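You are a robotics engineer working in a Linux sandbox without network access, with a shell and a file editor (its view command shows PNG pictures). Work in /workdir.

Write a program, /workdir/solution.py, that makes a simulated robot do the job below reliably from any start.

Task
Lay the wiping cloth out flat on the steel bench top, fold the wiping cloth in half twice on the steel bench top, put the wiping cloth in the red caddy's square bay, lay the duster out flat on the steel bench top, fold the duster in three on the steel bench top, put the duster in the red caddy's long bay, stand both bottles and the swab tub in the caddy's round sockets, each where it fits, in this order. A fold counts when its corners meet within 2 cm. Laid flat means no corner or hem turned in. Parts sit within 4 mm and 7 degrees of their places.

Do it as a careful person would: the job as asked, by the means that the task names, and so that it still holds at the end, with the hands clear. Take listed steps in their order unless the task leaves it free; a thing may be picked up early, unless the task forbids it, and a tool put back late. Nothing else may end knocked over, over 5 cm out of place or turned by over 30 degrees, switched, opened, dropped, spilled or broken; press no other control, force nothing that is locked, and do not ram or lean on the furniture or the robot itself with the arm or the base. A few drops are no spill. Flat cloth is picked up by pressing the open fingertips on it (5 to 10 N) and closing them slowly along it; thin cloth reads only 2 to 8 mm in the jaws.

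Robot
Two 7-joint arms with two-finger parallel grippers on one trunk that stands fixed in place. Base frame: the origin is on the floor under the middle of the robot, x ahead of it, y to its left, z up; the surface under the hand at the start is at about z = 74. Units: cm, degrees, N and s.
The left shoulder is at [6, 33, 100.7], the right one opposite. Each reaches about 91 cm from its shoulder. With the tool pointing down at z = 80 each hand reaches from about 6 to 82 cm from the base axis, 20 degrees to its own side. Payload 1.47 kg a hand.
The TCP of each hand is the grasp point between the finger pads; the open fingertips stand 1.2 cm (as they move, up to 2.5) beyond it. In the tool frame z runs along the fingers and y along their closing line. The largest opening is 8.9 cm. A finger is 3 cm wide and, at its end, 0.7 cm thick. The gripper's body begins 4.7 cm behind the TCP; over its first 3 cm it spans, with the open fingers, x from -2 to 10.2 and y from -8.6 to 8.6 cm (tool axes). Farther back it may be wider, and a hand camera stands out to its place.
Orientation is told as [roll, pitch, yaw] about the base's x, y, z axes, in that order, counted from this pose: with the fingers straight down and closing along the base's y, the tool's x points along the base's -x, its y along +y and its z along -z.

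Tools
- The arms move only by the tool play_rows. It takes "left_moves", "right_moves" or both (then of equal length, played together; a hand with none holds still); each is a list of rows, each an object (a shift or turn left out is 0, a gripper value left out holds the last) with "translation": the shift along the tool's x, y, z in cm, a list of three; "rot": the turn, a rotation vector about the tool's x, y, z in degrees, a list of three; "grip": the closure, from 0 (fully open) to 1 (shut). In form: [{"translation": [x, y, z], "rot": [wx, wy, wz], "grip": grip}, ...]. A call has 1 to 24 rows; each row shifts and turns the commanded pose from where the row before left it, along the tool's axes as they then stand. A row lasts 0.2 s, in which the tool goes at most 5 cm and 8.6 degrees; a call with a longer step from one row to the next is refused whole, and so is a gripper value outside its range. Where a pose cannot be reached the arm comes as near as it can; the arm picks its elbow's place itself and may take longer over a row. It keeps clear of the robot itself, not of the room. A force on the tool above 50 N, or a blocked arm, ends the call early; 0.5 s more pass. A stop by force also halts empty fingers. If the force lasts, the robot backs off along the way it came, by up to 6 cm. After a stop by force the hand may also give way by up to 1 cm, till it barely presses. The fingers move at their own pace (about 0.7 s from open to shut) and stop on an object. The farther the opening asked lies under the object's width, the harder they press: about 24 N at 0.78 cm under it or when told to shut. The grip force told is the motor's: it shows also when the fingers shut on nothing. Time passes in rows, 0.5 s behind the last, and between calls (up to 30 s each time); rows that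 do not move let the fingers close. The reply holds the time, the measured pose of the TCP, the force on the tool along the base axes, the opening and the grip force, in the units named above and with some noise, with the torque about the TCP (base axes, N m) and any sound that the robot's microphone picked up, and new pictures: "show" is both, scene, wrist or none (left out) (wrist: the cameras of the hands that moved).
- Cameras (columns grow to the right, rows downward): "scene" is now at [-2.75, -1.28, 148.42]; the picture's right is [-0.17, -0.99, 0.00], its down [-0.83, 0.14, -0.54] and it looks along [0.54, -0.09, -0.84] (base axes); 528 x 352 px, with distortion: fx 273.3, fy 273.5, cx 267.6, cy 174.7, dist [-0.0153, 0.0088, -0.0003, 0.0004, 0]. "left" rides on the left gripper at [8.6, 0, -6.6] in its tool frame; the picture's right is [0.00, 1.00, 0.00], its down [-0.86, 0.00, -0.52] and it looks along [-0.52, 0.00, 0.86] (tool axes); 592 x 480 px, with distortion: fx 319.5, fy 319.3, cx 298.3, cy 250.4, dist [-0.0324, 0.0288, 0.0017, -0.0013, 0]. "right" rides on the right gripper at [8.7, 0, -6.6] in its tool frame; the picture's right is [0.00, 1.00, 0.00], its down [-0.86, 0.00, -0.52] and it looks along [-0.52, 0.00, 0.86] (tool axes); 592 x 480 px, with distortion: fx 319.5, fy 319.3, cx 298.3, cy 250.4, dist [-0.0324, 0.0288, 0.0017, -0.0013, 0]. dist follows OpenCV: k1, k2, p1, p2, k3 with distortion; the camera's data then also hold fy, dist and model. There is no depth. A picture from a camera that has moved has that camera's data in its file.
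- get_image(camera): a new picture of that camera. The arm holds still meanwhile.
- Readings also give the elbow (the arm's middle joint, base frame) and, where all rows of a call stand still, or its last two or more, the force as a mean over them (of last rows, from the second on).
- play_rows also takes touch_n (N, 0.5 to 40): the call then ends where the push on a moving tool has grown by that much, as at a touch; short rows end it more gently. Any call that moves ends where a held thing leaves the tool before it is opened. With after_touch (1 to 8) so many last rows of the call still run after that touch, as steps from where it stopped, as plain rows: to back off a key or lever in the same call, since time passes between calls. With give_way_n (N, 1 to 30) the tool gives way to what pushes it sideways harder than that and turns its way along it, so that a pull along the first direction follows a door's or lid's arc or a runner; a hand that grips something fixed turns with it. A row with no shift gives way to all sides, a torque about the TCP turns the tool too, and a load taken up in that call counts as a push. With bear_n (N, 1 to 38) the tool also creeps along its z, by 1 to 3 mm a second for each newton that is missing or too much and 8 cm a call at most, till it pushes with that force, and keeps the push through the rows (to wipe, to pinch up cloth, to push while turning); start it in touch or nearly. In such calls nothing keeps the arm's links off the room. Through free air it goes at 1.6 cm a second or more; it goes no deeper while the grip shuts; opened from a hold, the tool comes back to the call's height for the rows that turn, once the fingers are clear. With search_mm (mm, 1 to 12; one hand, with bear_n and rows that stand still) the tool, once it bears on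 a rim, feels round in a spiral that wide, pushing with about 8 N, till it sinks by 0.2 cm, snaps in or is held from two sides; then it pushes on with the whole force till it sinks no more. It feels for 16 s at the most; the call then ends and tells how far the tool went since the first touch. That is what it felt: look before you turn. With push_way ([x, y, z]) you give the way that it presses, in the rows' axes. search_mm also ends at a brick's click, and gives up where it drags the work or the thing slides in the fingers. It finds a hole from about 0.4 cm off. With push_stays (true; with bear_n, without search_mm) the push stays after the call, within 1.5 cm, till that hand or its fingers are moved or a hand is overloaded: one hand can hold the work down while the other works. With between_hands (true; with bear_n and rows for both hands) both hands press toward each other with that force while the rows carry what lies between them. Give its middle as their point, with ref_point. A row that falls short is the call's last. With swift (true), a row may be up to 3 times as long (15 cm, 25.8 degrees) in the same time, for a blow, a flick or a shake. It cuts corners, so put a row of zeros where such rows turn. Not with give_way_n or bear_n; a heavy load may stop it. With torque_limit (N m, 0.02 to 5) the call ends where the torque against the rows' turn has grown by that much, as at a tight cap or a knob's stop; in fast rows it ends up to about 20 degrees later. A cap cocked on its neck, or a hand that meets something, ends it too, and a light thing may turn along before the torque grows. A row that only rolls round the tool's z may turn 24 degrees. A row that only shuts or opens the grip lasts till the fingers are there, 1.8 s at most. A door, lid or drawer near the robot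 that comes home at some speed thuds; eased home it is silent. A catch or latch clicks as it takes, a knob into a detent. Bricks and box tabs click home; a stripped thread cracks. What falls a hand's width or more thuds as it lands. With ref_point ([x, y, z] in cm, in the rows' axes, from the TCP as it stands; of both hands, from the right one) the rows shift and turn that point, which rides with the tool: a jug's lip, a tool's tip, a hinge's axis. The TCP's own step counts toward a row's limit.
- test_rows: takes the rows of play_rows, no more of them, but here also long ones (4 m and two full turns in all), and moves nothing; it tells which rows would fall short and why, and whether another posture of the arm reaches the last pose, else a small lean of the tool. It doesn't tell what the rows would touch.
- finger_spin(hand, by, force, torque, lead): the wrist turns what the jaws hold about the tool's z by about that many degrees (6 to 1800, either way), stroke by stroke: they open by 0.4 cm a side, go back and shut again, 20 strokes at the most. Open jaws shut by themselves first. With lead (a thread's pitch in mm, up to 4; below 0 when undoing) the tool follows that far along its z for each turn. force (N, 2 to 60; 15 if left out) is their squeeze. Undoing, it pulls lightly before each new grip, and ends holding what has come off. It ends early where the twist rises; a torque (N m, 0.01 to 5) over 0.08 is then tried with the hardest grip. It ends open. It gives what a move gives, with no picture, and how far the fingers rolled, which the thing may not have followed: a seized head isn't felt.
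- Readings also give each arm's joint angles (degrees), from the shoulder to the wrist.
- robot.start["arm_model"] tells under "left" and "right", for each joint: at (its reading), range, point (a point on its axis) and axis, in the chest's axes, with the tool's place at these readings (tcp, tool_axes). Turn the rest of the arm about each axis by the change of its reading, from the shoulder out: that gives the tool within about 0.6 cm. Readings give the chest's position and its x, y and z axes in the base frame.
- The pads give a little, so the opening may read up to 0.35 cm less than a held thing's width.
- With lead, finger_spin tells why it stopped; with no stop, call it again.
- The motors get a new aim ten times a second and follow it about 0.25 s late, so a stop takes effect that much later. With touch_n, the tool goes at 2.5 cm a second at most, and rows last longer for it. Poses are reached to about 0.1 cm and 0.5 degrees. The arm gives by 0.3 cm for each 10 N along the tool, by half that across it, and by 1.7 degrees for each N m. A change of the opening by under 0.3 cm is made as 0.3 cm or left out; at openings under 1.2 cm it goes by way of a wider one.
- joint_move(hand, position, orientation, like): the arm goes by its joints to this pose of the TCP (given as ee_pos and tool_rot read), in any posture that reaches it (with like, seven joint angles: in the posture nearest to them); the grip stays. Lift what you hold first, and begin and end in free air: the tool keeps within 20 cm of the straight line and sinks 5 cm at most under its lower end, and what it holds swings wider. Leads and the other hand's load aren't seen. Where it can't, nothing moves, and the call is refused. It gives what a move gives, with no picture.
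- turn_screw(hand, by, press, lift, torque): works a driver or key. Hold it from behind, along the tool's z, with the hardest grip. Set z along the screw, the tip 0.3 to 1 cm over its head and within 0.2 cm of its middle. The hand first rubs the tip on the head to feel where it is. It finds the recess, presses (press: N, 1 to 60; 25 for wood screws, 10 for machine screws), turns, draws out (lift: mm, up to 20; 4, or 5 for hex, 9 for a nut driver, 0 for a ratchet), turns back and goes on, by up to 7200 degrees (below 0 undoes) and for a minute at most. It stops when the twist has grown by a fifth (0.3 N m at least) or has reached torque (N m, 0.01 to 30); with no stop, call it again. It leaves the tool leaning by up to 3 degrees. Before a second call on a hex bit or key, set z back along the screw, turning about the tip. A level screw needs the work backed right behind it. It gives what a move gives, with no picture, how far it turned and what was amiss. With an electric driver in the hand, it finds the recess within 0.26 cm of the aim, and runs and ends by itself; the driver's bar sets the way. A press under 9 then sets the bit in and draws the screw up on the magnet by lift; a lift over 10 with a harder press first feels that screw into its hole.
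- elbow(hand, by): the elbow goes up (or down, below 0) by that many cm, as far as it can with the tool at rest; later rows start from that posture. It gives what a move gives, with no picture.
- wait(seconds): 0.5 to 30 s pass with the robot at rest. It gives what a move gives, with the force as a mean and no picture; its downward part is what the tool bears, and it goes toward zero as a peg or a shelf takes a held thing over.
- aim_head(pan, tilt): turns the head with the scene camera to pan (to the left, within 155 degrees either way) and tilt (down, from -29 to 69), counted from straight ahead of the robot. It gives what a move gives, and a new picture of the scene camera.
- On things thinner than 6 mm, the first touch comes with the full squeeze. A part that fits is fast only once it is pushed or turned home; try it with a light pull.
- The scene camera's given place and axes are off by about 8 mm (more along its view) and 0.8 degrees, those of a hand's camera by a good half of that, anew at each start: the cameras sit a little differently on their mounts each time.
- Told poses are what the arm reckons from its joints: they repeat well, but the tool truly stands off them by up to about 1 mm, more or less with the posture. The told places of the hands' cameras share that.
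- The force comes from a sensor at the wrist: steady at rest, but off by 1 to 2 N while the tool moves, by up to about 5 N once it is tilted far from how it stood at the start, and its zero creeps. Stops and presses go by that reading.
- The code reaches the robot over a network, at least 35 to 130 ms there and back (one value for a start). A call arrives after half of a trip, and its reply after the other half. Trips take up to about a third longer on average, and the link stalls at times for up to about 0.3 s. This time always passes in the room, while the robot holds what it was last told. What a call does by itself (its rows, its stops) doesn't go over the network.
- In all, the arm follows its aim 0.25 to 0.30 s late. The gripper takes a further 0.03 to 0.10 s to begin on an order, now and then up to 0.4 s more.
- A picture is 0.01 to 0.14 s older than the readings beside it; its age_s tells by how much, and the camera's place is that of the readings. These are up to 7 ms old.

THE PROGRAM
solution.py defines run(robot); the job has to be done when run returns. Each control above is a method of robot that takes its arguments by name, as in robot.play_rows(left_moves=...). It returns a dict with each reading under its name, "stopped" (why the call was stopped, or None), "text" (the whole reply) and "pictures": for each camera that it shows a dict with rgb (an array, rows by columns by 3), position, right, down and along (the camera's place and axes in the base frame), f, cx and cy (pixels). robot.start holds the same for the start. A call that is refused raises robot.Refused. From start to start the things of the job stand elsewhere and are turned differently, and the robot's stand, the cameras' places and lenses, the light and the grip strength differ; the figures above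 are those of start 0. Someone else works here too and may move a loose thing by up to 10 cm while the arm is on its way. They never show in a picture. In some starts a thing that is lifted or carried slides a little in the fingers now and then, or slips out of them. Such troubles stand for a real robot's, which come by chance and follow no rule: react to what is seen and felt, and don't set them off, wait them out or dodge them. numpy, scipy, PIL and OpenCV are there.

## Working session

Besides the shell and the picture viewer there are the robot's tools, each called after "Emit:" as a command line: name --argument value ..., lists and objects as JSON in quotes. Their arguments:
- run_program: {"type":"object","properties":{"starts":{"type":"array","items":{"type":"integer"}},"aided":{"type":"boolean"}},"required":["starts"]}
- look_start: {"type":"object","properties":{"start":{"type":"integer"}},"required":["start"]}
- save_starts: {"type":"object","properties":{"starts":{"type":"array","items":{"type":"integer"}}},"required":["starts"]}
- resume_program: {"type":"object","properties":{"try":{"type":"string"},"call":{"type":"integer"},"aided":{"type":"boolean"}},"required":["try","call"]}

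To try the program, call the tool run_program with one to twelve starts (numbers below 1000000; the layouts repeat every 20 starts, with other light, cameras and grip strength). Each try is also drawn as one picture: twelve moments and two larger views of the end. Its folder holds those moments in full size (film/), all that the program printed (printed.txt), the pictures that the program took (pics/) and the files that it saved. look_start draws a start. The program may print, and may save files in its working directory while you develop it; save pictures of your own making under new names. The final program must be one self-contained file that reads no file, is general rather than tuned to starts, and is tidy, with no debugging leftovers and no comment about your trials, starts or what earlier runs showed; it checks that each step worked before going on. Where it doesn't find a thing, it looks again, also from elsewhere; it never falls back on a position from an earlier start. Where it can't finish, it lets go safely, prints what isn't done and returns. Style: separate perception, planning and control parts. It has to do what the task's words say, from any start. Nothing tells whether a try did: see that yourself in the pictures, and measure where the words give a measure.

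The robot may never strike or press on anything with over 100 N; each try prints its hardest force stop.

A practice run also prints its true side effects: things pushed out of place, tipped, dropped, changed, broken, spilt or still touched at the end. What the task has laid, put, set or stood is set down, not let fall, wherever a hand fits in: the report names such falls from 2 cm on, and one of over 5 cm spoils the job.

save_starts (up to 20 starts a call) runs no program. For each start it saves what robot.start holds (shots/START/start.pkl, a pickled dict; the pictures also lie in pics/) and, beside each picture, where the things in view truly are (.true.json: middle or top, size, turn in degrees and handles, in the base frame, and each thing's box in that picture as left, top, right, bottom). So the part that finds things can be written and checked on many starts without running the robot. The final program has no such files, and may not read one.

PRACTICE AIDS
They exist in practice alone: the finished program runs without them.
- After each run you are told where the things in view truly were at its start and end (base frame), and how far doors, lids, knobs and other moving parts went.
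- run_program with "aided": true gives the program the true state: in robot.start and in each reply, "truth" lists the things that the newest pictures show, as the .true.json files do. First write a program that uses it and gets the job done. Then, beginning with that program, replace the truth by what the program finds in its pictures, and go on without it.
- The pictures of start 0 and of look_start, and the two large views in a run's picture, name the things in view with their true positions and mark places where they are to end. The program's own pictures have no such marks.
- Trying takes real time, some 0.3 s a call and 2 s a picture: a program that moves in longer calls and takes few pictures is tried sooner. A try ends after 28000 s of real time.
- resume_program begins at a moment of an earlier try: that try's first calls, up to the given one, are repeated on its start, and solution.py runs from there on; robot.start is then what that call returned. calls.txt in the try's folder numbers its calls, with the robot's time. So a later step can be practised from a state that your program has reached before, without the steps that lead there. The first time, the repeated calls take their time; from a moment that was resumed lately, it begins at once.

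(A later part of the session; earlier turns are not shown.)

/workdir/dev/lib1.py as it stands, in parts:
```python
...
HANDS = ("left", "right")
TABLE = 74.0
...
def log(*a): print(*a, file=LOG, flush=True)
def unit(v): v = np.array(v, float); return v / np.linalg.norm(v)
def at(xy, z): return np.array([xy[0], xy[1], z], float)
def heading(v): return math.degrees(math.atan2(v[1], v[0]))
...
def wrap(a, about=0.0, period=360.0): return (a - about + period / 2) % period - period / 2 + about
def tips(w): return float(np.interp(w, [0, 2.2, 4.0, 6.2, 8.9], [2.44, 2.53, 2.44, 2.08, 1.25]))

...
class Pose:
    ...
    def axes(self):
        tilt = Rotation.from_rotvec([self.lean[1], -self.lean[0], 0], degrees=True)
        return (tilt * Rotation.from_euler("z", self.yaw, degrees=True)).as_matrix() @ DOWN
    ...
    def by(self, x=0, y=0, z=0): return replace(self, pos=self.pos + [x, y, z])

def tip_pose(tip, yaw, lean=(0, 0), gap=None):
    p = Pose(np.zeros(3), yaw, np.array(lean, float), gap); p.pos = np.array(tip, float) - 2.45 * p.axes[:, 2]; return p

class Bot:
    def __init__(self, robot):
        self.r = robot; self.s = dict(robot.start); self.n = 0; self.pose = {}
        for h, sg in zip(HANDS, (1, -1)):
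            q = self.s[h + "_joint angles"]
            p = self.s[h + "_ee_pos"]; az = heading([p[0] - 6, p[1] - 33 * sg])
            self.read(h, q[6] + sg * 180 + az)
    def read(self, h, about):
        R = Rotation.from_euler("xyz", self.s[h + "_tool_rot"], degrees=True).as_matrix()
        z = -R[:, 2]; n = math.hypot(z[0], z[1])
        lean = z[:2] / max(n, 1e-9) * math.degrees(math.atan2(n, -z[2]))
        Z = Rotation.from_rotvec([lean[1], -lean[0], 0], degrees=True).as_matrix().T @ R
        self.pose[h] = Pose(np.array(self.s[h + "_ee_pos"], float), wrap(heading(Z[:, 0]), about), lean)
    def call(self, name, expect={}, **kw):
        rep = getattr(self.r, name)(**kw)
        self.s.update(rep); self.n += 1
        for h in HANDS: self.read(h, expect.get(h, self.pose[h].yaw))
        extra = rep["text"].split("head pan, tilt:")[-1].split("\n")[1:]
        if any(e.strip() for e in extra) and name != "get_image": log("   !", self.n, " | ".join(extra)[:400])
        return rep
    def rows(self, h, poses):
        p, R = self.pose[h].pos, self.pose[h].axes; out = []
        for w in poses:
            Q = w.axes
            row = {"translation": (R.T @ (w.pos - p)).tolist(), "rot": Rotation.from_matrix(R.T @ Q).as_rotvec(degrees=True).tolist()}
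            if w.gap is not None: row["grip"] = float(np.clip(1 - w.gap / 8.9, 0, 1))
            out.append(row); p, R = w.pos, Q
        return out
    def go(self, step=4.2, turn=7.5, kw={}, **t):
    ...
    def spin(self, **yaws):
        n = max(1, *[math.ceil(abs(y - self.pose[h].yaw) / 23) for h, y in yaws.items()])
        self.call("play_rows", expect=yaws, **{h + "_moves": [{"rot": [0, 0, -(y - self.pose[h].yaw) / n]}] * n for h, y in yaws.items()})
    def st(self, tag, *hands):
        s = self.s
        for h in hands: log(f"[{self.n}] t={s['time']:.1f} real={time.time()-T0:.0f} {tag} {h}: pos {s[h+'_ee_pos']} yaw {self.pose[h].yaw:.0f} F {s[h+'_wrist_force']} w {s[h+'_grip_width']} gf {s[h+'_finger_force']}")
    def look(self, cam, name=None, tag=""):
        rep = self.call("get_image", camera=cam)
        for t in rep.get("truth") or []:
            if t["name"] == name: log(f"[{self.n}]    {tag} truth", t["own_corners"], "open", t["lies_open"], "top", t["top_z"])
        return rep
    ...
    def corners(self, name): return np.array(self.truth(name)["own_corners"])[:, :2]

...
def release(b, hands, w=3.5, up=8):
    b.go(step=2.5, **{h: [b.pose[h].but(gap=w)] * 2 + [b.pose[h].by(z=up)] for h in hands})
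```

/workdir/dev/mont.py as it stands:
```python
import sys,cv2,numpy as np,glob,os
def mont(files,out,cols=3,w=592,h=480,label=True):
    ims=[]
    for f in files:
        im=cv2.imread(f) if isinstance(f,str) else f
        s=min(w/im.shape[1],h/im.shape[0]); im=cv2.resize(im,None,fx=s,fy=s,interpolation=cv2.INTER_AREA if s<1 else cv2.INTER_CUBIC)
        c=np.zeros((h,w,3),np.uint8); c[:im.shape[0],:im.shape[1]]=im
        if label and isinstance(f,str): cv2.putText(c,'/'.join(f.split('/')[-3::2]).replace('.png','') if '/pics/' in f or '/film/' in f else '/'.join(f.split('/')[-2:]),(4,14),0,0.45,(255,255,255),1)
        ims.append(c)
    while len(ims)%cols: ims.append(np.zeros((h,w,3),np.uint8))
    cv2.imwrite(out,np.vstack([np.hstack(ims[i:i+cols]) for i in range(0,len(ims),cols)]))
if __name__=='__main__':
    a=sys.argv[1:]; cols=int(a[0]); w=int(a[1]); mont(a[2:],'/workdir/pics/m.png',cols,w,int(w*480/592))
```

```bash
cd /workdir; d=$(ls -d runs/* | tail -1); cat $d/log.txt | cut -c1-200; cd $d/pics; python3 - <<'EOF'
import sys,glob,cv2; sys.path.insert(0,'/workdir/dev'); from mont import mont
f=sorted(glob.glob('*_left.png')); f=[x for x in f if not x.startswith('000')][1::2]
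mont([cv2.imread(x)[130:480,120:480] for x in f],'/workdir/pics/m.png',4,400,390)
EOF
```

```text
{'left': Pose(pos=array([ 44.01,   7.03, 118.04]), yaw=-0.00017453314673332443, lean=array([-0.09999959,  0.2000001 ]), gap=None), 'right': Pose(pos=array([ 29.97, -34.9 , 105.06]), yaw=-0.10034906655
[4]    before w=4 inset=0.0 truth [[39.3, 20.2, 74.1], [39.5, -9.1, 74.1], [67.8, -10.2, 74.1], [67.4, 19.0, 74.1]] open 0.98 top 75.4
[6] t=65.2 real=146 pinched left: pos [39.41, 18.56, 76.59] yaw 268 F [-1.0, -0.1, 6.6] w 0.0 gf 4.5
[7] t=66.2 real=149 lifted left: pos [40.3, 18.58, 79.29] yaw 268 F [-0.2, -0.3, 0.1] w 0.0 gf 4.3
[8]    lifted truth [[38.2, 20.1, 74.1], [39.5, -9.2, 74.1], [67.9, -9.4, 74.1], [67.2, 19.8, 74.1]] open 0.97 top 75.0
[12]    before w=4 inset=1.0 truth [[38.6, 19.9, 74.1], [39.5, -9.2, 74.1], [67.9, -9.4, 74.1], [67.2, 19.8, 74.1]] open 0.97 top 75.0
[14] t=81.6 real=181 pinched left: pos [39.67, 18.28, 76.61] yaw 270 F [1.7, 0.0, 5.7] w 0.26 gf 15.5
[15] t=82.7 real=185 lifted left: pos [40.58, 18.28, 79.31] yaw 270 F [0.0, -0.2, -0.1] w 0.26 gf 15.6
[16]    lifted truth [[40.5, 19.7, 76.8], [38.7, -8.7, 74.1], [67.6, -8.4, 74.1], [65.8, 20.7, 74.1]] open 0.94 top 78.0
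[20]    before w=4 inset=-0.8 truth [[36.6, 19.8, 74.1], [38.6, -9.1, 74.1], [67.1, -7.3, 74.1], [64.1, 21.7, 74.1]] open 0.97 top 75.0
[22] t=97.9 real=219 pinched left: pos [35.95, 18.05, 76.59] yaw 274 F [0.7, 0.3, 6.9] w 0.0 gf 10.1
   ! 23 stopped in row 2 (left hand): the held thing left the tool; the commanded pose is now the measured one
[23] t=98.8 real=221 lifted left: pos [36.78, 18.18, 79.28] yaw 274 F [0.2, -0.1, 0.2] w 0.0 gf 10.5
[24]    lifted truth [[35.1, 19.5, 74.1], [38.6, -9.3, 74.1], [66.9, -6.9, 74.1], [63.5, 22.0, 74.1]] open 0.98 top 75.0
[28]    before w=3 inset=0 truth [[35.6, 19.5, 74.2], [38.6, -9.3, 74.1], [66.9, -6.9, 74.1], [63.5, 22.0, 74.1]] open 0.98 top 75.2
[30] t=109.9 real=242 pinched left: pos [35.85, 17.81, 76.61] yaw 275 F [1.8, 0.5, 6.8] w 0.06 gf 20.3
[31] t=111.0 real=245 lifted left: pos [36.72, 17.88, 79.36] yaw 275 F [0.4, -0.1, 0.0] w 0.06 gf 19.7
[32]    lifted truth [[35.0, 19.8, 75.7], [37.5, -8.4, 74.1], [66.3, -6.3, 74.1], [62.4, 22.6, 74.1]] open 0.96 top 77.0
[36]    before w=5 inset=0 truth [[32.4, 20.2, 74.1], [36.5, -8.5, 74.1], [64.8, -4.8, 74.1], [59.9, 23.9, 74.1]] open 0.97 top 75.1
[38] t=122.1 real=268 pinched left: pos [32.78, 18.69, 76.6] yaw 277 F [1.1, 1.5, 6.7] w 0.26 gf 23.6
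[39] t=123.2 real=271 lifted left: pos [33.71, 18.66, 79.3] yaw 277 F [0.0, -0.4, 0.0] w 0.26 gf 24.3
[40]    lifted truth [[33.5, 20.1, 76.7], [36.2, -8.6, 74.1], [64.5, -3.7, 74.1], [58.3, 24.7, 74.1]] open 0.95 top 78.0
[44]    before w=3 inset=2.6 truth [[29.1, 19.8, 74.1], [35.8, -8.7, 74.1], [63.7, -2.5, 74.1], [56.5, 25.6, 74.1]] open 0.98 top 75.0
[46] t=134.4 real=294 pinched left: pos [32.04, 18.74, 76.63] yaw 282 F [-0.1, 0.1, 6.6] w 0.26 gf 24.1
[47] t=135.5 real=297 lifted left: pos [33.03, 18.82, 79.4] yaw 282 F [0.2, -0.5, -0.2] w 0.26 gf 23.7
[48]    lifted truth [[32.5, 20.2, 75.3], [35.5, -8.5, 74.1], [63.6, -2.0, 74.1], [55.6, 26.0, 74.1]] open 0.94 top 78.1
[52]    before w=4 inset=0 truth [[31.7, 20.6, 74.1], [34.3, -7.6, 74.1], [62.7, -1.2, 74.1], [54.0, 26.6, 74.1]] open 0.93 top 76.1
[54] t=148.1 real=323 pinched left: pos [31.9, 18.94, 76.63] yaw 285 F [-0.7, -0.1, 4.3] w 0.29 gf 15.6
[55] t=149.3 real=327 lifted left: pos [32.91, 19.03, 79.48] yaw 285 F [0.0, -0.3, -0.1] w 0.29 gf 14.7
[56]    lifted truth [[32.3, 21.2, 77.2], [33.8, -7.0, 74.1], [62.4, -0.7, 74.1], [53.0, 27.0, 74.1]] open 0.89 top 79.6
```

View /workdir/pics/m.png

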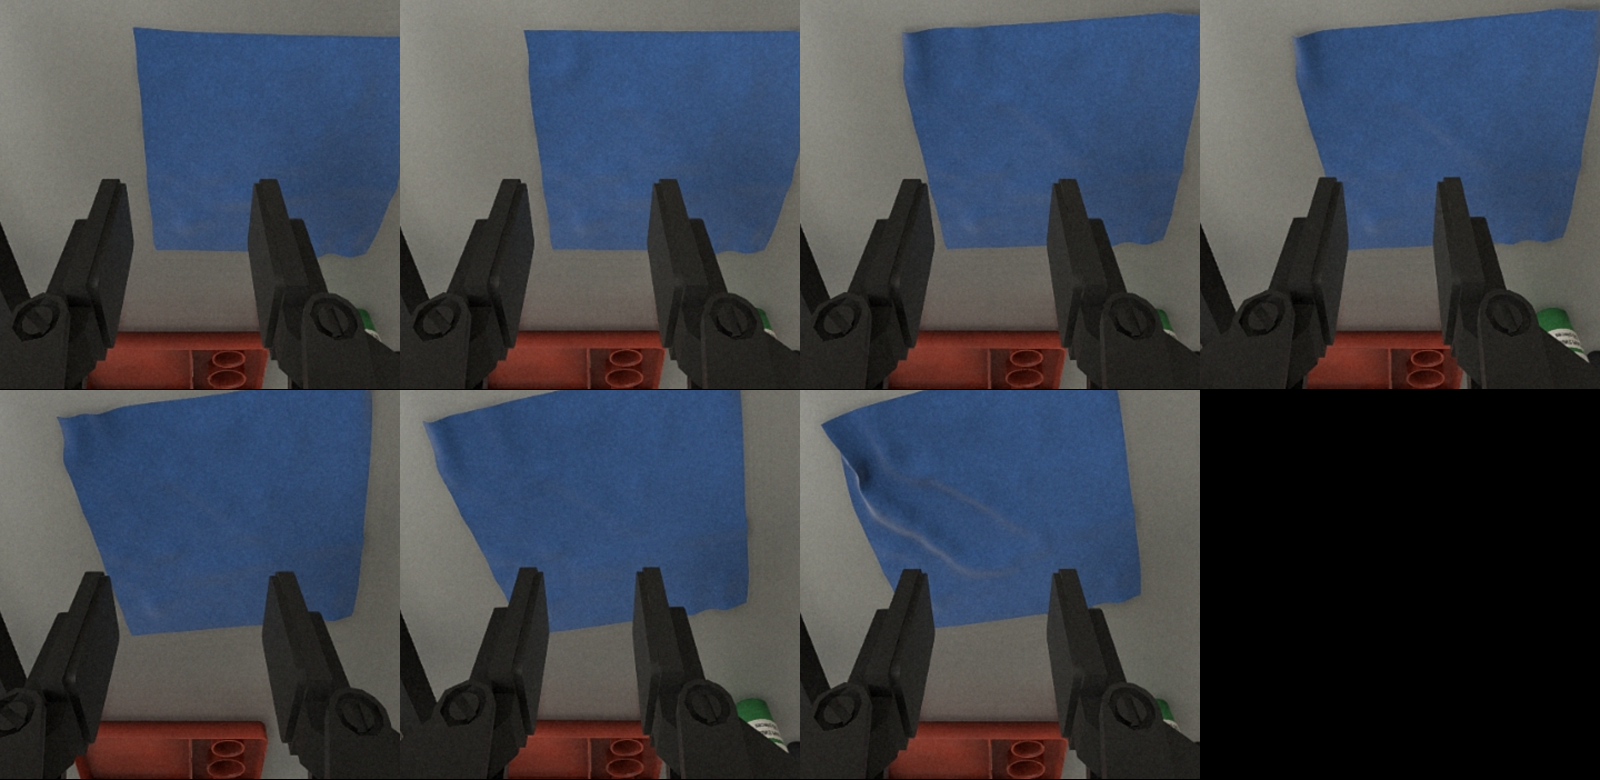

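```bash
cd /workdir; d=$(ls -d runs/* | tail -1); cd $d/pics; python3 - <<'EOF'
import sys,glob,cv2; sys.path.insert(0,'/workdir/dev'); from mont import mont
f=sorted(glob.glob('*_left.png')); f=[x for x in f if not x.startswith('000')][0::2]; print(f)
mont([cv2.imread(x)[170:400,180:420] for x in f[-7:]],'/workdir/pics/m.png',4,360,345)
EOF
```

```text
['026_left.png', '036_left.png', '046_left.png', '056_left.png', '066_left.png', '076_left.png', '085_left.png', '095_left.png']
```

View /workdir/pics/m.png

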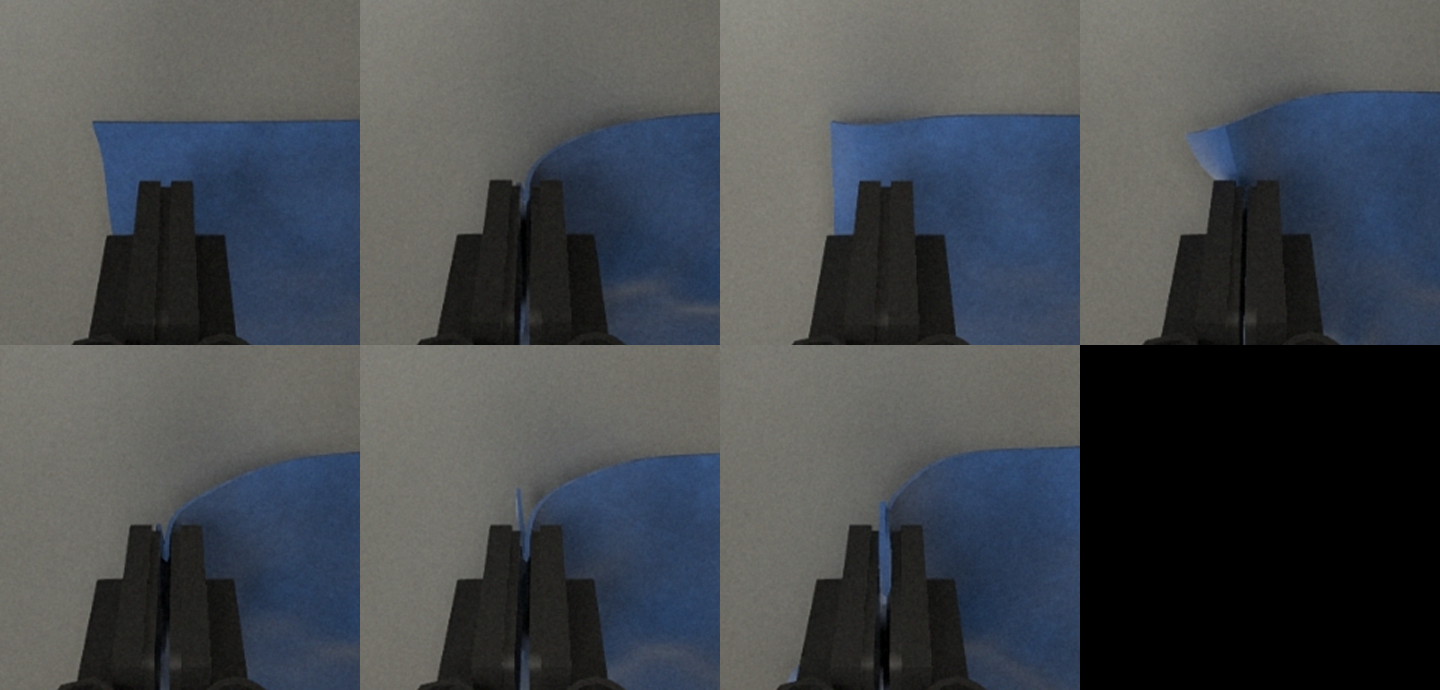

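```bash
cd /workdir; cat >> dev/lib1.py <<'EOF'

def nip(b, grabs, w=3.0, force=7, n=4, hover=82, layers=1):
    """grabs: hand -> (xy of the inner finger's face, outward direction, yaw). The inner finger stays."""
    z = TABLE + tips(w) + 0.4 + 0.2 * layers
    b.go(**{h: [Pose(at(p + d * w / 2, hover), y, gap=w), Pose(at(p + d * w / 2, z), y, gap=w)] for h, (p, d, y) in grabs.items()})
    g = 1 - w / 8.9; rows = {}
    for h, (p, d, y) in grabs.items():
        shift = (b.pose[h].axes.T @ at(-d * (w / 2 - 0.13 * layers) / n, 0)).tolist()
        rows[h + "_moves"] = [{}] * 3 + [{"grip": g + (1 - g) * i / n, "translation": shift} for i in range(1, n + 1)] + [{"grip": 1}] * 2
    b.call("play_rows", bear_n=force, **rows)
    b.st("nipped", *grabs)
def yaw_for(d, about): return wrap(heading(d) - 90, about, 180)
def arc(p, q, top, end, n=8, yaw=None):
    out = []
    for i in range(1, n + 1):
        s = i / n; u = 0.5 - 0.5 * math.cos(math.pi * s); u = 0.5 * (u + s)
        out.append(tip_pose(at(p + (q - p) * u, TABLE + 0.3 + top * math.sin(math.pi * s) * (1 if s < .5 else 1) + end * s), yaw))
    return out
EOF
cat > dev/e4.py <<'EOF'
def run(robot):
    b = Bot(robot); N = "wiping cloth"
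    C = b.corners(N)
    b.go(left=Pose(at([55, 22], 100), 0), right=Pose(at([50, -15], 100), 0)); b.spin(left=270, right=-270)
    ex = unit(C[3] - C[0] + C[2] - C[1]); ey = unit(C[0] - C[1] + C[3] - C[2]); a = 3.8
    G = {"left": (C[3] - a * ex - 1.8 * ey, ex, yaw_for(ex, 270)), "right": (C[2] - a * ex + 1.8 * ey, ex, yaw_for(ex, -270))}
    Tg = {"left": C[0] + a * ex - 1.8 * ey, "right": C[1] + a * ex + 1.8 * ey}
    nip(b, G); b.look("left", N, "nipped")
    A = {h: arc(G[h][0], Tg[h], 8.5, 0.5, yaw=G[h][2]) for h in G}
    b.go(step=2.5, **{h: A[h][:4] for h in G}); b.look("left", N, "mid")
    b.go(step=2.5, **{h: A[h][4:] for h in G}); b.look("left", N, "down")
    release(b, HANDS, 4); b.look("left", N, "released")
    b.go(left=Pose(at([40, 8], 105), 180), right=Pose(at([40, -25], 100), -180)); b.look("left", N, "fold 1")
    C = b.corners(N)
    L = (C[0] + C[3]) / 2 + 7 * ex; R = (C[1] + C[2]) / 2 + 7 * ex; a = 4.6
    nip(b, {"left": (L - a * ey, ey, yaw_for(ey, 180))}, w=3.8, layers=2); b.look("left", N, "nipped")
    A = arc(L - a * ey, R + a * ey, 8.5, 0.9, yaw=b.pose["left"].yaw)
    b.go(step=2.5, left=A[:4]); b.look("left", N, "mid")
    b.go(step=2.5, left=A[4:]); b.look("left", N, "down")
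    release(b, ["left"], 5); b.look("left", N, "released")
    b.go(left=Pose(at([40, 0], 100), 180)); b.look("left", N, "fold 2")
    b.go(left=Pose(at([40, 30], 105), 180))
    C = b.corners(N); R = C.mean(0) + 7 * ex; a = 5.6
    nip(b, {"right": (R + a * ey, -ey, yaw_for(ey, -180))}, w=4.8, layers=4, hover=86); b.look("right", N, "nipped")
    p = b.pose["right"]
    b.go(step=2, right=[p.by(y=4, z=6), p.by(y=5, z=18)]); b.look("right", N, "lifted"); b.look("scene", N)
    bay = np.array([34.4, -38.0]); end = bay + [0, -7.4 + a]
    b.go(step=3, right=[tip_pose(at(end + [0, 7], 92), -180), tip_pose(at(end + [0, 7], 85), -180)]); b.look("right", N, "over")
    b.go(step=1.5, right=[tip_pose(at(end + [0, 4], 82), -180), tip_pose(at(end, 75.8), -180)]); b.look("right", N, "down")
    release(b, ["right"], 6); b.go(right=Pose(at(bay + [-5, 0], 100), -180)); b.look("right", N, "placed")
EOF
cat dev/lib1.py dev/e4.py > solution.py; cat > dev/last.sh <<'EOF'
#!/bin/bash
# last.sh [cols] [width] [skip]: log and montage of the newest try
cd /workdir; d=$(ls -d runs/* | tail -1); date; echo $d; cut -c1-190 $d/log.txt
n=$(grep -c truth $d/log.txt); cd $d/pics; python3 /workdir/dev/mont.py ${1:-4} ${2:-400} $(ls *.png | tail -$n)
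EOF
chmod +x dev/last.sh
```

```text
(no output)
```

Emit:
resume_program --try "004_start0" --call 19 --aided true

```text
start 0: the program ran to its end; ended at 90 s after 38 calls; force stops 0; side effects: none; picture: runs/006_start0/film.png
truly, at the start (base frame, cm): wiping cloth middle [32.4, 20.4, 75.8], its own corners [[28.6, 28.5, 74.2], [30.3, 18.9, 74.1], [39.1, 6.9, 74.1], [39.1, 27.9, 74.1]], 34% lying open; steel bench top top [56.0, -10.0, 74.0], turned -90.0 degrees; red caddy's square bay top [34.4, -38.0, 74.4], turned -90.0 degrees; duster middle [56.7, 19.1, 75.8], its own corners [[55.7, 29.6, 74.5], [56.5, 20.4, 74.1], [58.2, 7.1, 74.1], [54.9, 22.5, 77.9]], 24% lying open; red caddy's long bay top [40.5, -54.1, 74.4], turned -90.0 degrees; degreaser bottle middle [67.1, -54.5, 79.8], turned -174.0 degrees; swab tub middle [69.4, -25.1, 77.8], turned 173.0 degrees; primer bottle middle [79.9, -36.3, 79.0], turned -106.0 degrees; caddy middle [40.5, -44.5, 75.5], turned -90.0 degrees
truly, at the end (base frame, cm): wiping cloth middle [54.0, 5.0, 74.1], its own corners [[39.3, 20.2, 74.1], [39.5, -9.1, 74.1], [67.8, -10.2, 74.1], [67.4, 19.0, 74.1]], 98% lying open; steel bench top top [56.0, -10.0, 74.0], turned -90.0 degrees; red caddy's square bay top [34.4, -38.0, 74.4], turned -90.0 degrees; duster middle [50.8, 40.4, 76.0], its own corners [[50.6, 51.4, 74.4], [47.9, 41.6, 74.1], [52.4, 33.8, 74.2], [48.9, 44.2, 77.5]], 20% lying open; red caddy's long bay top [40.5, -54.1, 74.4], turned -90.0 degrees; degreaser bottle middle [67.1, -54.5, 79.8], turned -174.0 degrees; swab tub middle [69.4, -25.1, 77.8], turned 173.0 degrees; primer bottle middle [79.9, -36.3, 79.0], turned -106.0 degrees; caddy middle [40.5, -44.5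, 75.5], turned -90.0 degrees
```

```bash
/workdir/dev/last.sh 4 400
```

```text
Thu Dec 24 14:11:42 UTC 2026
runs/006_start0
   short left [65.1 17.3 77.1] 268 [61.92 18.7  87.36] 310
[4] t=55.4 real=12 nipped left: pos [60.6, 18.77, 85.95] yaw 310 F [0.0, 0.0, 0.1] w 0.0 gf 19.3
[4] t=55.4 real=12 nipped right: pos [60.0, -9.94, 85.2] yaw -302 F [0.3, -0.3, 0.1] w 0.0 gf 19.3
[5]    nipped truth [[39.3, 20.2, 74.1], [39.5, -9.1, 74.1], [67.8, -10.2, 74.1], [67.4, 19.0, 74.1]] open 0.98 top 75.4
   short left [53.4 17.8 85.5] 268 [60.61 18.79 85.73] 309
[7]    mid truth [[39.3, 20.2, 74.1], [39.5, -9.1, 74.1], [67.8, -10.2, 74.1], [67.4, 19.0, 74.1]] open 0.98 top 75.4
   short left [43.1 18.2 77.2] 268 [60.61 18.77 85.74] 309
[9]    down truth [[39.3, 20.2, 74.1], [39.5, -9.1, 74.1], [67.8, -10.2, 74.1], [67.4, 19.0, 74.1]] open 0.98 top 75.4
   short left [60.6 18.8 93.7] 309 [60.63 18.93 91.57] 309
[11]    released truth [[39.3, 20.2, 74.1], [39.5, -9.1, 74.1], [67.8, -10.2, 74.1], [67.4, 19.0, 74.1]] open 0.98 top 75.4
   short left [ 40.   8. 105.] 180 [60.63 18.92 91.55] 309
[13]    fold 1 truth [[39.3, 20.2, 74.1], [39.5, -9.1, 74.1], [67.8, -10.2, 74.1], [67.4, 19.0, 74.1]] open 0.98 top 75.4
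   short left [60.4 16.6 77.3] 181 [60.62 18.91 91.56] 309
[15] t=65.5 real=28 nipped left: pos [60.59, 17.27, 90.09] yaw 309 F [0.1, 0.1, 0.2] w 0.0 gf 18.4
[16]    nipped truth [[39.3, 20.2, 74.1], [39.5, -9.1, 74.1], [67.8, -10.2, 74.1], [67.4, 19.0, 74.1]] open 0.98 top 75.4
[18]    mid truth [[39.3, 20.2, 74.1], [39.5, -9.1, 74.1], [67.8, -10.2, 74.1], [67.4, 19.0, 74.1]] open 0.98 top 75.4
   short left [60.6 -5.3 77.6] 309 [60.55 -1.07 83.64] 309
[20]    down truth [[39.3, 20.2, 74.1], [39.5, -9.1, 74.1], [67.8, -10.2, 74.1], [67.4, 19.0, 74.1]] open 0.98 top 75.4
[22]    released truth [[39.3, 20.2, 74.1], [39.5, -9.1, 74.1], [67.8, -10.2, 74.1], [67.4, 19.0, 74.1]] open 0.98 top 75.4
   short left [ 40.   0. 100.] 180 [59.28 -0.74 92.2 ] 300
[24]    fold 2 truth [[39.3, 20.2, 74.1], [39.5, -9.1, 74.1], [67.8, -10.2, 74.1], [67.4, 19.0, 74.1]] open 0.98 top 75.4
   short left [ 40.  30. 105.] 180 [59.28 -0.74 92.2 ] 300
   short right [60.5  7.9 77.5] -179 [57.83 -9.7  92.69] -282
[27] t=78.0 real=49 nipped right: pos [57.83, -9.38, 92.36] yaw -282 F [-5.6, -11.4, 4.4] w 3.58 gf 0.0
[28]    nipped truth [[39.3, 20.2, 74.1], [39.5, -9.1, 74.1], [67.8, -10.2, 74.1], [67.4, 19.0, 74.1]] open 0.98 top 75.4
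   short right [ 57.8  -4.4 110.4] -282 [57.86 -9.35 92.46] -282
[30]    lifted truth [[39.3, 20.2, 74.1], [39.5, -9.1, 74.1], [67.8, -10.2, 74.1], [67.4, 19.0, 74.1]] open 0.98 top 75.4
[31]     truth [[39.3, 20.2, 74.1], [39.5, -9.1, 74.1], [67.8, -10.2, 74.1], [67.4, 19.0, 74.1]] open 0.98 top 75.4
   short right [ 34.4 -32.8  87.4] -180 [ 34.34 -32.63  88.49] -180
[33]    over truth [[39.3, 20.2, 74.1], [39.5, -9.1, 74.1], [67.8, -10.2, 74.1], [67.4, 19.0, 74.1]] open 0.98 top 75.4
[35]    down truth [[39.3, 20.2, 74.1], [39.5, -9.1, 74.1], [67.8, -10.2, 74.1], [67.4, 19.0, 74.1]] open 0.98 top 75.4
[38]    placed truth [[39.3, 20.2, 74.1], [39.5, -9.1, 74.1], [67.8, -10.2, 74.1], [67.4, 19.0, 74.1]] open 0.98 top 75.4
```

View /workdir/pics/m.png

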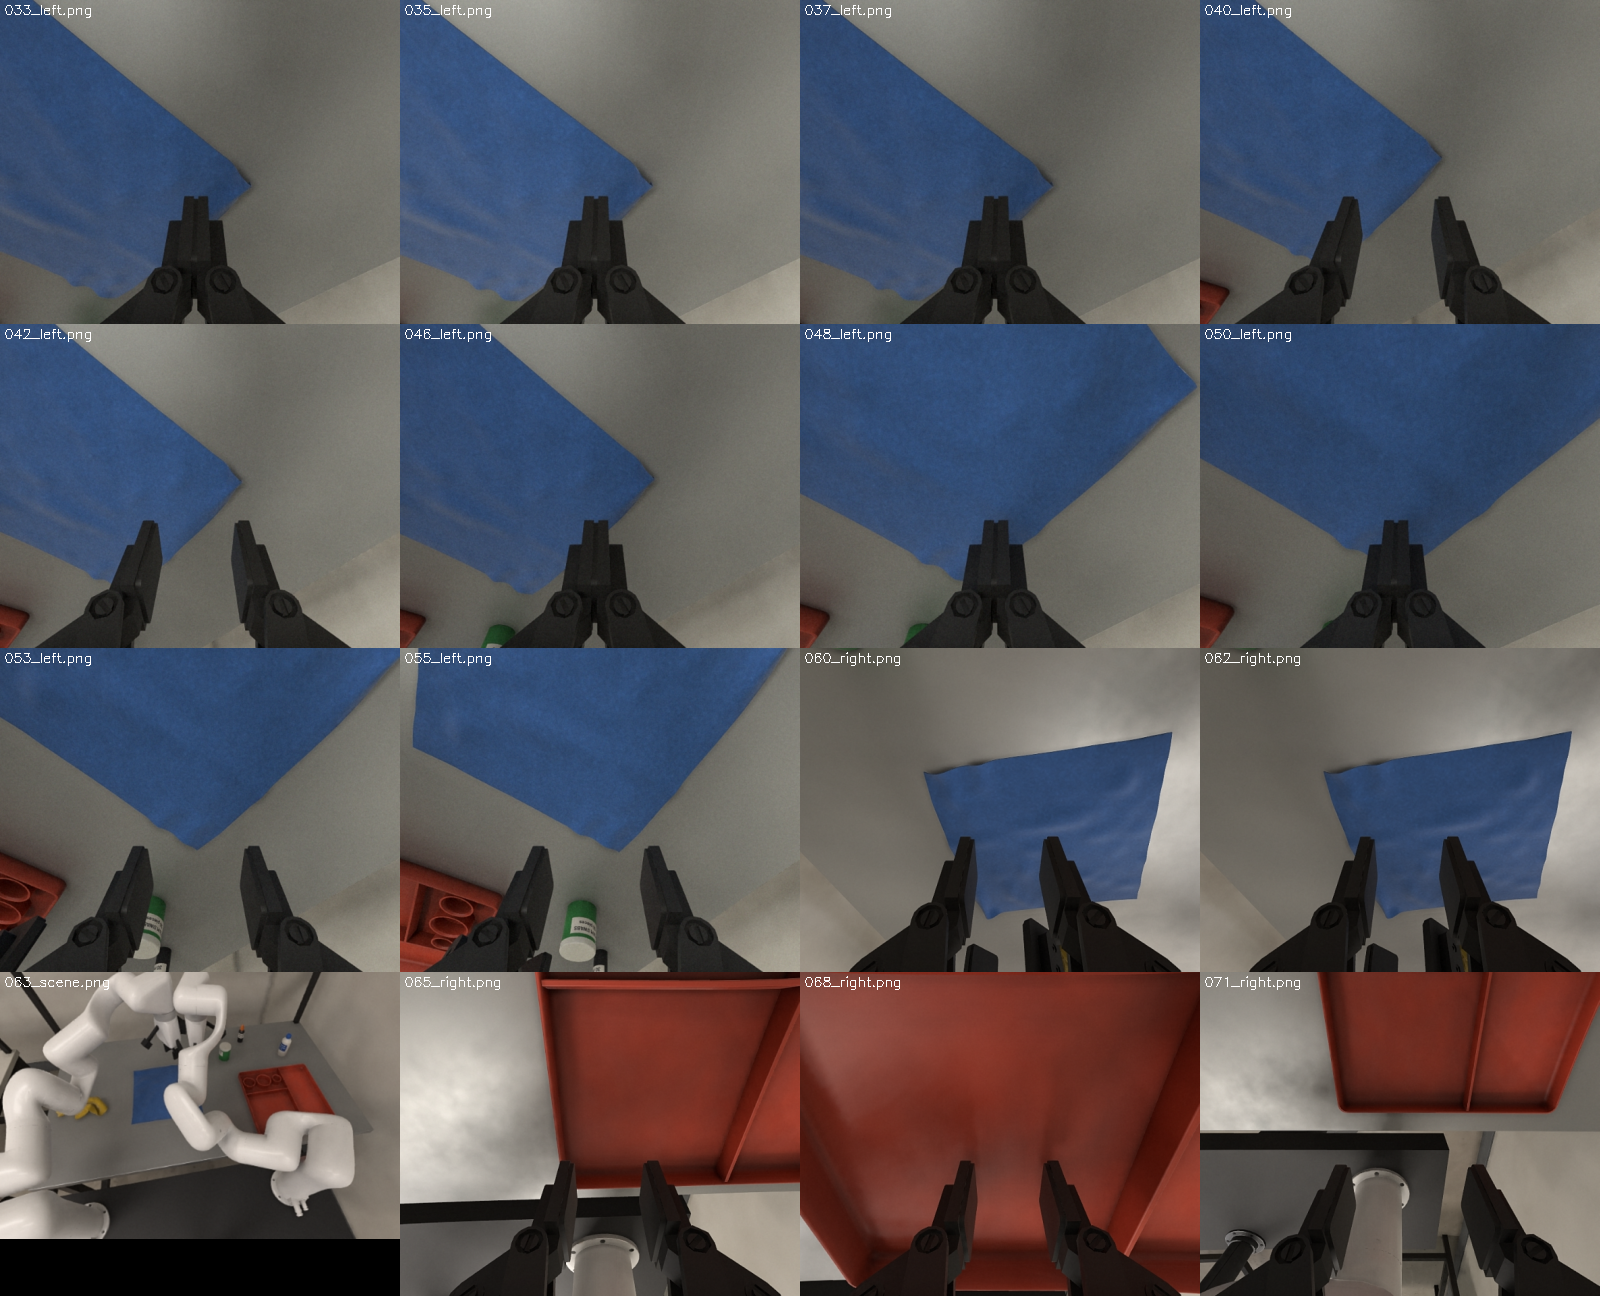

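```bash
cd /workdir; cat > dev/e5.py <<'EOF'
def run(robot):
    b = Bot(robot)
    def q(t):
        for h in HANDS: log(t, h, b.s["time"], b.pose[h].pos, round(b.pose[h].yaw), np.round(b.pose[h].lean, 1), b.s[h + "_joint angles"], b.s[h + "_elbow"])
        log([l for l in b.s["text"].split("\n") if "allow" in l])
    q("start")
    b.go(left=Pose(at([55, 22], 100), 0), right=Pose(at([50, -15], 100), 0)); q("go")
    rep = robot.test_rows(left_moves=[{"rot": [0, 0, -22.5]}] * 12); log(rep["text"][-600:]); log({k: v for k, v in rep.items() if k != "text"})
    b.spin(left=270, right=-270); q("spin"); log(b.s["text"][-300:])
    b.spin(left=180, right=-180); q("spin")
    b.go(left=Pose(at([55, 22], 100), 270), right=Pose(at([50, -15], 100), -270)); q("go")
    rep = robot.test_rows(left_moves=[{"translation": [0, 0, 10]}, {"translation": [-30, 0, 0]}, {"translation": [0, 60, 0]}]); log(rep["text"][-900:]); log({k: v for k, v in rep.items() if k != "text"})
EOF
cat dev/lib1.py dev/e5.py > solution.py
```

```text
(no output)
```

Emit:
resume_program --try "004_start0" --call 19

```text
start 0: the program ran to its end; ended at 55 s after 6 calls; force stops 0; side effects: none; picture: runs/007_start0/film.png
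truly, at the start (base frame, cm): wiping cloth middle [32.4, 20.4, 75.8], its own corners [[28.6, 28.5, 74.2], [30.3, 18.9, 74.1], [39.1, 6.9, 74.1], [39.1, 27.9, 74.1]], 34% lying open; steel bench top top [56.0, -10.0, 74.0], turned -90.0 degrees; red caddy's square bay top [34.4, -38.0, 74.4], turned -90.0 degrees; duster middle [56.7, 19.1, 75.8], its own corners [[55.7, 29.6, 74.5], [56.5, 20.4, 74.1], [58.2, 7.1, 74.1], [54.9, 22.5, 77.9]], 24% lying open; red caddy's long bay top [40.5, -54.1, 74.4], turned -90.0 degrees; degreaser bottle middle [67.1, -54.5, 79.8], turned -174.0 degrees; swab tub middle [69.4, -25.1, 77.8], turned 173.0 degrees; primer bottle middle [79.9, -36.3, 79.0], turned -106.0 degrees; caddy middle [40.5, -44.5, 75.5], turned -90.0 degrees
truly, at the end (base frame, cm): wiping cloth middle [54.0, 5.0, 74.1], its own corners [[39.3, 20.2, 74.1], [39.5, -9.1, 74.1], [67.8, -10.2, 74.1], [67.4, 19.0, 74.1]], 98% lying open; steel bench top top [56.0, -10.0, 74.0], turned -90.0 degrees; red caddy's square bay top [34.4, -38.0, 74.4], turned -90.0 degrees; duster middle [50.8, 40.4, 76.0], its own corners [[50.6, 51.4, 74.4], [47.9, 41.6, 74.1], [52.4, 33.8, 74.2], [48.9, 44.2, 77.5]], 20% lying open; red caddy's long bay top [40.5, -54.1, 74.4], turned -90.0 degrees; degreaser bottle middle [67.1, -54.5, 79.8], turned -174.0 degrees; swab tub middle [69.4, -25.1, 77.8], turned 173.0 degrees; primer bottle middle [79.9, -36.3, 79.0], turned -106.0 degrees; caddy middle [40.5, -44.5, 75.5], turned -90.0 degrees
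```

```bash
cd /workdir; cat $(ls -d runs/* | tail -1)/log.txt | cut -c1-700
```

```text
start left 45.8 [ 44.01   7.01 118.04] 0 [-0.1  0.2] [137.7, -6.5, -97.1, 80.1, -6.7, 99.3, -140.6] [12.4, 31.8, 129.69]
start right 45.8 [ 29.97 -34.9  105.03] 0 [-0.2  0.2] [-93.8, -82.3, 36.4, 135.7, 41.4, 117.7, 114.1] [11.0, -4.8, 108.82]
[]
go left 48.8 [ 55.02  21.94 100.02] 0 [ 0.2 -0.2] [129.0, -12.5, -110.8, 105.3, -12.3, 70.4, -158.2] [15.0, 36.31, 128.89]
go right 48.8 [ 50.   -15.05  99.96] 0 [-0.1 -0.3] [-98.5, -86.4, 56.7, 104.3, 76.4, 121.0, 152.4] [14.6, -4.9, 105.38]
["left joints allow a turn about the tool's z of: [50.0, -340.0]", "right joints allow a turn about the tool's z of: [20.0, -360.0]"]
every row is in reach
{'stopped': None, 'every row is in reach': '', 'pictures': {}}
spin left 50.2 [ 54.97  21.88 100.02] 405 [ 0.2 -0.1] [133.5, -10.3, -116.3, 105.5, -9.9, 69.9, -114.7] [14.59, 35.21, 129.1]
spin right 50.2 [ 50.03 -15.11  99.99] -385 [-0.1 -0.3] [-106.4, -96.1, 47.6, 103.7, 85.3, 132.6, 175.2] [18.09, -5.8, 101.1]
["left joints allow a turn about the tool's z of: [90.0, -290.0]", "right joints allow a turn about the tool's z of: [0.0, -360.0]"]
shoulder); short by 0.0 cm and 20.0 degrees)
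left joints allow a turn about the tool's z of: [90.0, -290.0]
right joints allow a turn about the tool's z of: [0.0, -360.0]
chest position: [-0.0, -0.0, 100.69]
chest axes: [[1.0, 0.0, 0.0], [0.0, 1.0, 0.0], [0.0, 0.0, 1.0]]
head pan, tilt: [-9.8, 57.1]
spin left 53.4 [54.94 21.95 99.91] 304 [ 0.1 -0.3] [141.7, -92.5, -51.2, 98.7, -86.1, 128.4, -175.1] [31.59, 48.01, 102.71]
spin right 53.4 [ 49.97 -15.03  99.98] -282 [ 0.2 -0. ] [-103.9, -93.8, 50.1, 104.2, 83.1, 129.3, 73.3] [17.01, -5.4, 102.1]
["left joints allow a turn about the tool's z of: [0.0, -350.0]", "right joints allow a turn about the tool's z of: [100.0, -250.0]"]
   short left [ 55.  22. 100.] 270 [54.94 21.95 99.91] 304
go left 54.4 [54.94 21.95 99.91] 304 [ 0.1 -0.3] [141.7, -92.5, -51.2, 98.7, -86.1, 128.5, -175.1] [31.59, 48.01, 102.71]
go right 54.4 [ 49.97 -15.03  99.99] -280 [ 0.2 -0. ] [-103.7, -93.6, 50.3, 104.2, 82.9, 129.1, 70.6] [16.9, -5.38, 102.2]
["left joints allow a turn about the tool's z of: [0.0, -350.0]", "right joints allow a turn about the tool's z of: [100.0, -250.0]"]
left hand would fall short: row 1, 2, 3 (row 1: joint 7 at its end (1 is at the shoulder); short by 1.8 cm and 1.0 degrees; no clear posture reaches the last pose from here)
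{'stopped': None, 'left hand would fall short': 'row 1, 2, 3 (row 1: joint 7 at its end (1 is at the shoulder); short by 1.8 cm and 1.0 degrees; no clear posture reaches the last pose from here)', 'pictures': {}}
```

```bash
cd /workdir; python3 - <<'EOF'
s=open('dev/lib1.py').read()
a=s.index("        for h, sg in zip(HANDS, (1, -1)):"); b=s.index("    def read(")
s=s[:a]+"        for h in HANDS: self.read(h)\n"+s[b:]
s=s.replace("    def read(self, h, about):\n","""    def read(self, h):
        sg = 1 if h == "left" else -1; p = self.s[h + "_ee_pos"]
        about = 180 + heading([p[0] - 6, p[1] - 33 * sg]) + sg * self.s[h + "_joint angles"][6]
""")
s=s.replace("self.read(h, expect.get(h, self.pose[h].yaw))","self.read(h)")
s=s.replace("""        extra = rep["text"].split("head pan, tilt:")[-1].split("\\n")[1:]
        if any(e.strip() for e in extra) and name != "get_image": log("   !", self.n, " | ".join(extra)[:400])""","""        extra = [l for l in rep["text"].split("\\n") if not l.startswith(("left_", "right_", "time", "chest", "head")) and "joints allow" not in l]
        if extra and name != "get_image": log("   !", self.n, " | ".join(extra)[:400])""")
open('dev/lib1.py','w').write(s)
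s=open('dev/e4.py').read()
s=s.replace("""    b.go(left=Pose(at([55, 22], 100), 0), right=Pose(at([50, -15], 100), 0)); b.spin(left=270, right=-270)""","""    b.call("joint_move", hand="right", position=[45, -25, 100], orientation=[0, 0, 90], like=[10, 0, 0, 120, 0, 60, 100])
    b.call("joint_move", hand="left", position=[50, 25, 100], orientation=[0, 0, -90], like=[10, 0, 0, 120, 0, 60, 100]); log(b.pose, b.s["left_joint angles"], b.s["right_joint angles"])""")
s=s.replace("-270","90").replace("-180","180")
open('dev/e4.py','w').write(s)
EOF
cat dev/lib1.py dev/e4.py > solution.py
```

```text
(no output)
```

Emit:
resume_program --try "004_start0" --call 19 --aided true

```text
start 0: the program ran to its end; ended at 108 s after 38 calls; force stops 0; side effects: none; picture: runs/008_start0/film.png
truly, at the start (base frame, cm): wiping cloth middle [32.4, 20.4, 75.8], its own corners [[28.6, 28.5, 74.2], [30.3, 18.9, 74.1], [39.1, 6.9, 74.1], [39.1, 27.9, 74.1]], 34% lying open; steel bench top top [56.0, -10.0, 74.0], turned -90.0 degrees; red caddy's square bay top [34.4, -38.0, 74.4], turned -90.0 degrees; duster middle [56.7, 19.1, 75.8], its own corners [[55.7, 29.6, 74.5], [56.5, 20.4, 74.1], [58.2, 7.1, 74.1], [54.9, 22.5, 77.9]], 24% lying open; red caddy's long bay top [40.5, -54.1, 74.4], turned -90.0 degrees; degreaser bottle middle [67.1, -54.5, 79.8], turned -174.0 degrees; swab tub middle [69.4, -25.1, 77.8], turned 173.0 degrees; primer bottle middle [79.9, -36.3, 79.0], turned -106.0 degrees; caddy middle [40.5, -44.5, 75.5], turned -90.0 degrees
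truly, at the end (base frame, cm): wiping cloth middle [35.3, -31.0, 75.5], its own corners [[33.4, -31.3, 77.1], [36.6, -17.3, 74.1], [41.0, -20.2, 74.1], [29.9, -42.2, 74.8]], 36% lying open; steel bench top top [56.0, -10.0, 74.0], turned -90.0 degrees; red caddy's square bay top [34.4, -38.0, 74.4], turned -90.0 degrees; duster middle [50.8, 40.4, 76.0], its own corners [[50.6, 51.4, 74.4], [47.9, 41.6, 74.1], [52.4, 33.8, 74.2], [48.9, 44.2, 77.5]], 20% lying open; red caddy's long bay top [40.5, -54.1, 74.4], turned -90.0 degrees; degreaser bottle middle [67.1, -54.5, 79.8], turned -174.0 degrees; swab tub middle [69.4, -25.1, 77.8], turned 173.0 degrees; primer bottle middle [79.9, -36.3, 79.0], turned -106.0 degrees; caddy middle [40.5, -44.5, 75.5], turned -90.0 degrees
```

```bash
/workdir/dev/last.sh 4 400
```

```text
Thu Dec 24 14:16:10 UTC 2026
runs/008_start0
{'left': Pose(pos=array([50.02, 25.02, 99.96]), yaw=270.1996509334407, lean=array([0.19930106, 0.2006961 ]), gap=None), 'right': Pose(pos=array([ 45.  , -25.03, 100.  ]), yaw=90.100000000000
[4] t=59.7 real=21 nipped left: pos [63.92, 17.1, 76.62] yaw 268 F [1.1, 0.1, 7.5] w 0.19 gf 7.2
[4] t=59.7 real=21 nipped right: pos [64.47, -8.24, 76.58] yaw 87 F [1.4, -0.5, 7.0] w 0.29 gf 6.0
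[5]    nipped truth [[40.7, 21.2, 74.1], [39.9, -8.3, 74.1], [65.9, -9.9, 74.1], [66.3, 18.9, 74.1]] open 0.9 top 75.5
[7]    mid truth [[40.8, 21.2, 74.1], [39.9, -8.3, 74.1], [53.4, -9.6, 81.0], [54.4, 19.6, 78.8]] open 0.55 top 83.8
[9]    down truth [[40.2, 21.3, 74.1], [40.3, -8.4, 74.1], [44.7, -9.1, 74.4], [46.4, 20.3, 74.5]] open 0.46 top 76.1
[11]    released truth [[40.4, 21.4, 74.1], [40.3, -8.3, 74.1], [45.0, -9.2, 74.3], [46.8, 20.1, 74.4]] open 0.47 top 75.8
[13]    fold 1 truth [[40.4, 21.4, 74.1], [40.3, -8.3, 74.1], [45.0, -9.2, 74.3], [46.8, 20.1, 74.4]] open 0.47 top 75.8
[15] t=75.6 real=63 nipped left: pos [50.91, 16.19, 76.72] yaw 181 F [-0.3, 1.7, 7.2] w 0.29 gf 4.3
[16]    nipped truth [[42.0, 21.0, 74.2], [40.4, -8.0, 74.1], [44.5, -9.0, 74.4], [47.1, 19.4, 75.6]] open 0.43 top 76.2
[18]    mid truth [[48.4, 12.5, 74.1], [40.4, -8.0, 74.1], [44.3, -9.0, 74.4], [46.4, 8.6, 83.2]] open 0.31 top 84.2
[20]    down truth [[44.6, 5.1, 76.5], [40.4, -8.1, 74.1], [43.8, -9.3, 74.3], [46.1, -1.9, 77.1]] open 0.24 top 78.8
[22]    released truth [[43.6, 6.1, 76.2], [41.1, -7.9, 74.1], [44.8, -8.7, 74.2], [45.9, -7.1, 76.5]] open 0.24 top 78.3
[24]    fold 2 truth [[43.6, 6.1, 76.2], [41.1, -7.9, 74.1], [44.8, -8.7, 74.2], [45.9, -7.1, 76.5]] open 0.24 top 78.3
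[27] t=93.9 real=109 nipped right: pos [50.81, 0.36, 76.92] yaw 180 F [0.2, -1.9, 6.9] w 1.25 gf 23.3
[28]    nipped truth [[45.4, 7.5, 76.8], [42.1, -7.4, 74.1], [47.6, -7.4, 74.4], [48.2, -6.2, 75.3]] open 0.21 top 77.7
[30]    lifted truth [[50.3, 9.8, 85.4], [42.6, -2.5, 74.1], [47.1, -4.9, 75.0], [50.8, 2.2, 82.7]] open 0.19 top 94.9
[31]     truth [[50.1, 9.7, 85.3], [42.6, -2.5, 74.1], [47.1, -4.9, 74.9], [50.6, 2.1, 82.6]] open 0.19 top 94.9
[33]    over truth [[33.5, -29.9, 78.6], [36.6, -17.3, 74.1], [40.9, -20.2, 74.1], [33.9, -38.1, 75.6]] open 0.28 top 87.7
[35]    down truth [[33.4, -31.3, 77.1], [36.6, -17.3, 74.1], [41.0, -20.2, 74.1], [30.0, -42.2, 74.9]] open 0.35 top 78.7
[38]    placed truth [[33.4, -31.3, 77.1], [36.6, -17.3, 74.1], [41.0, -20.2, 74.1], [29.9, -42.2, 74.8]] open 0.36 top 78.3
```

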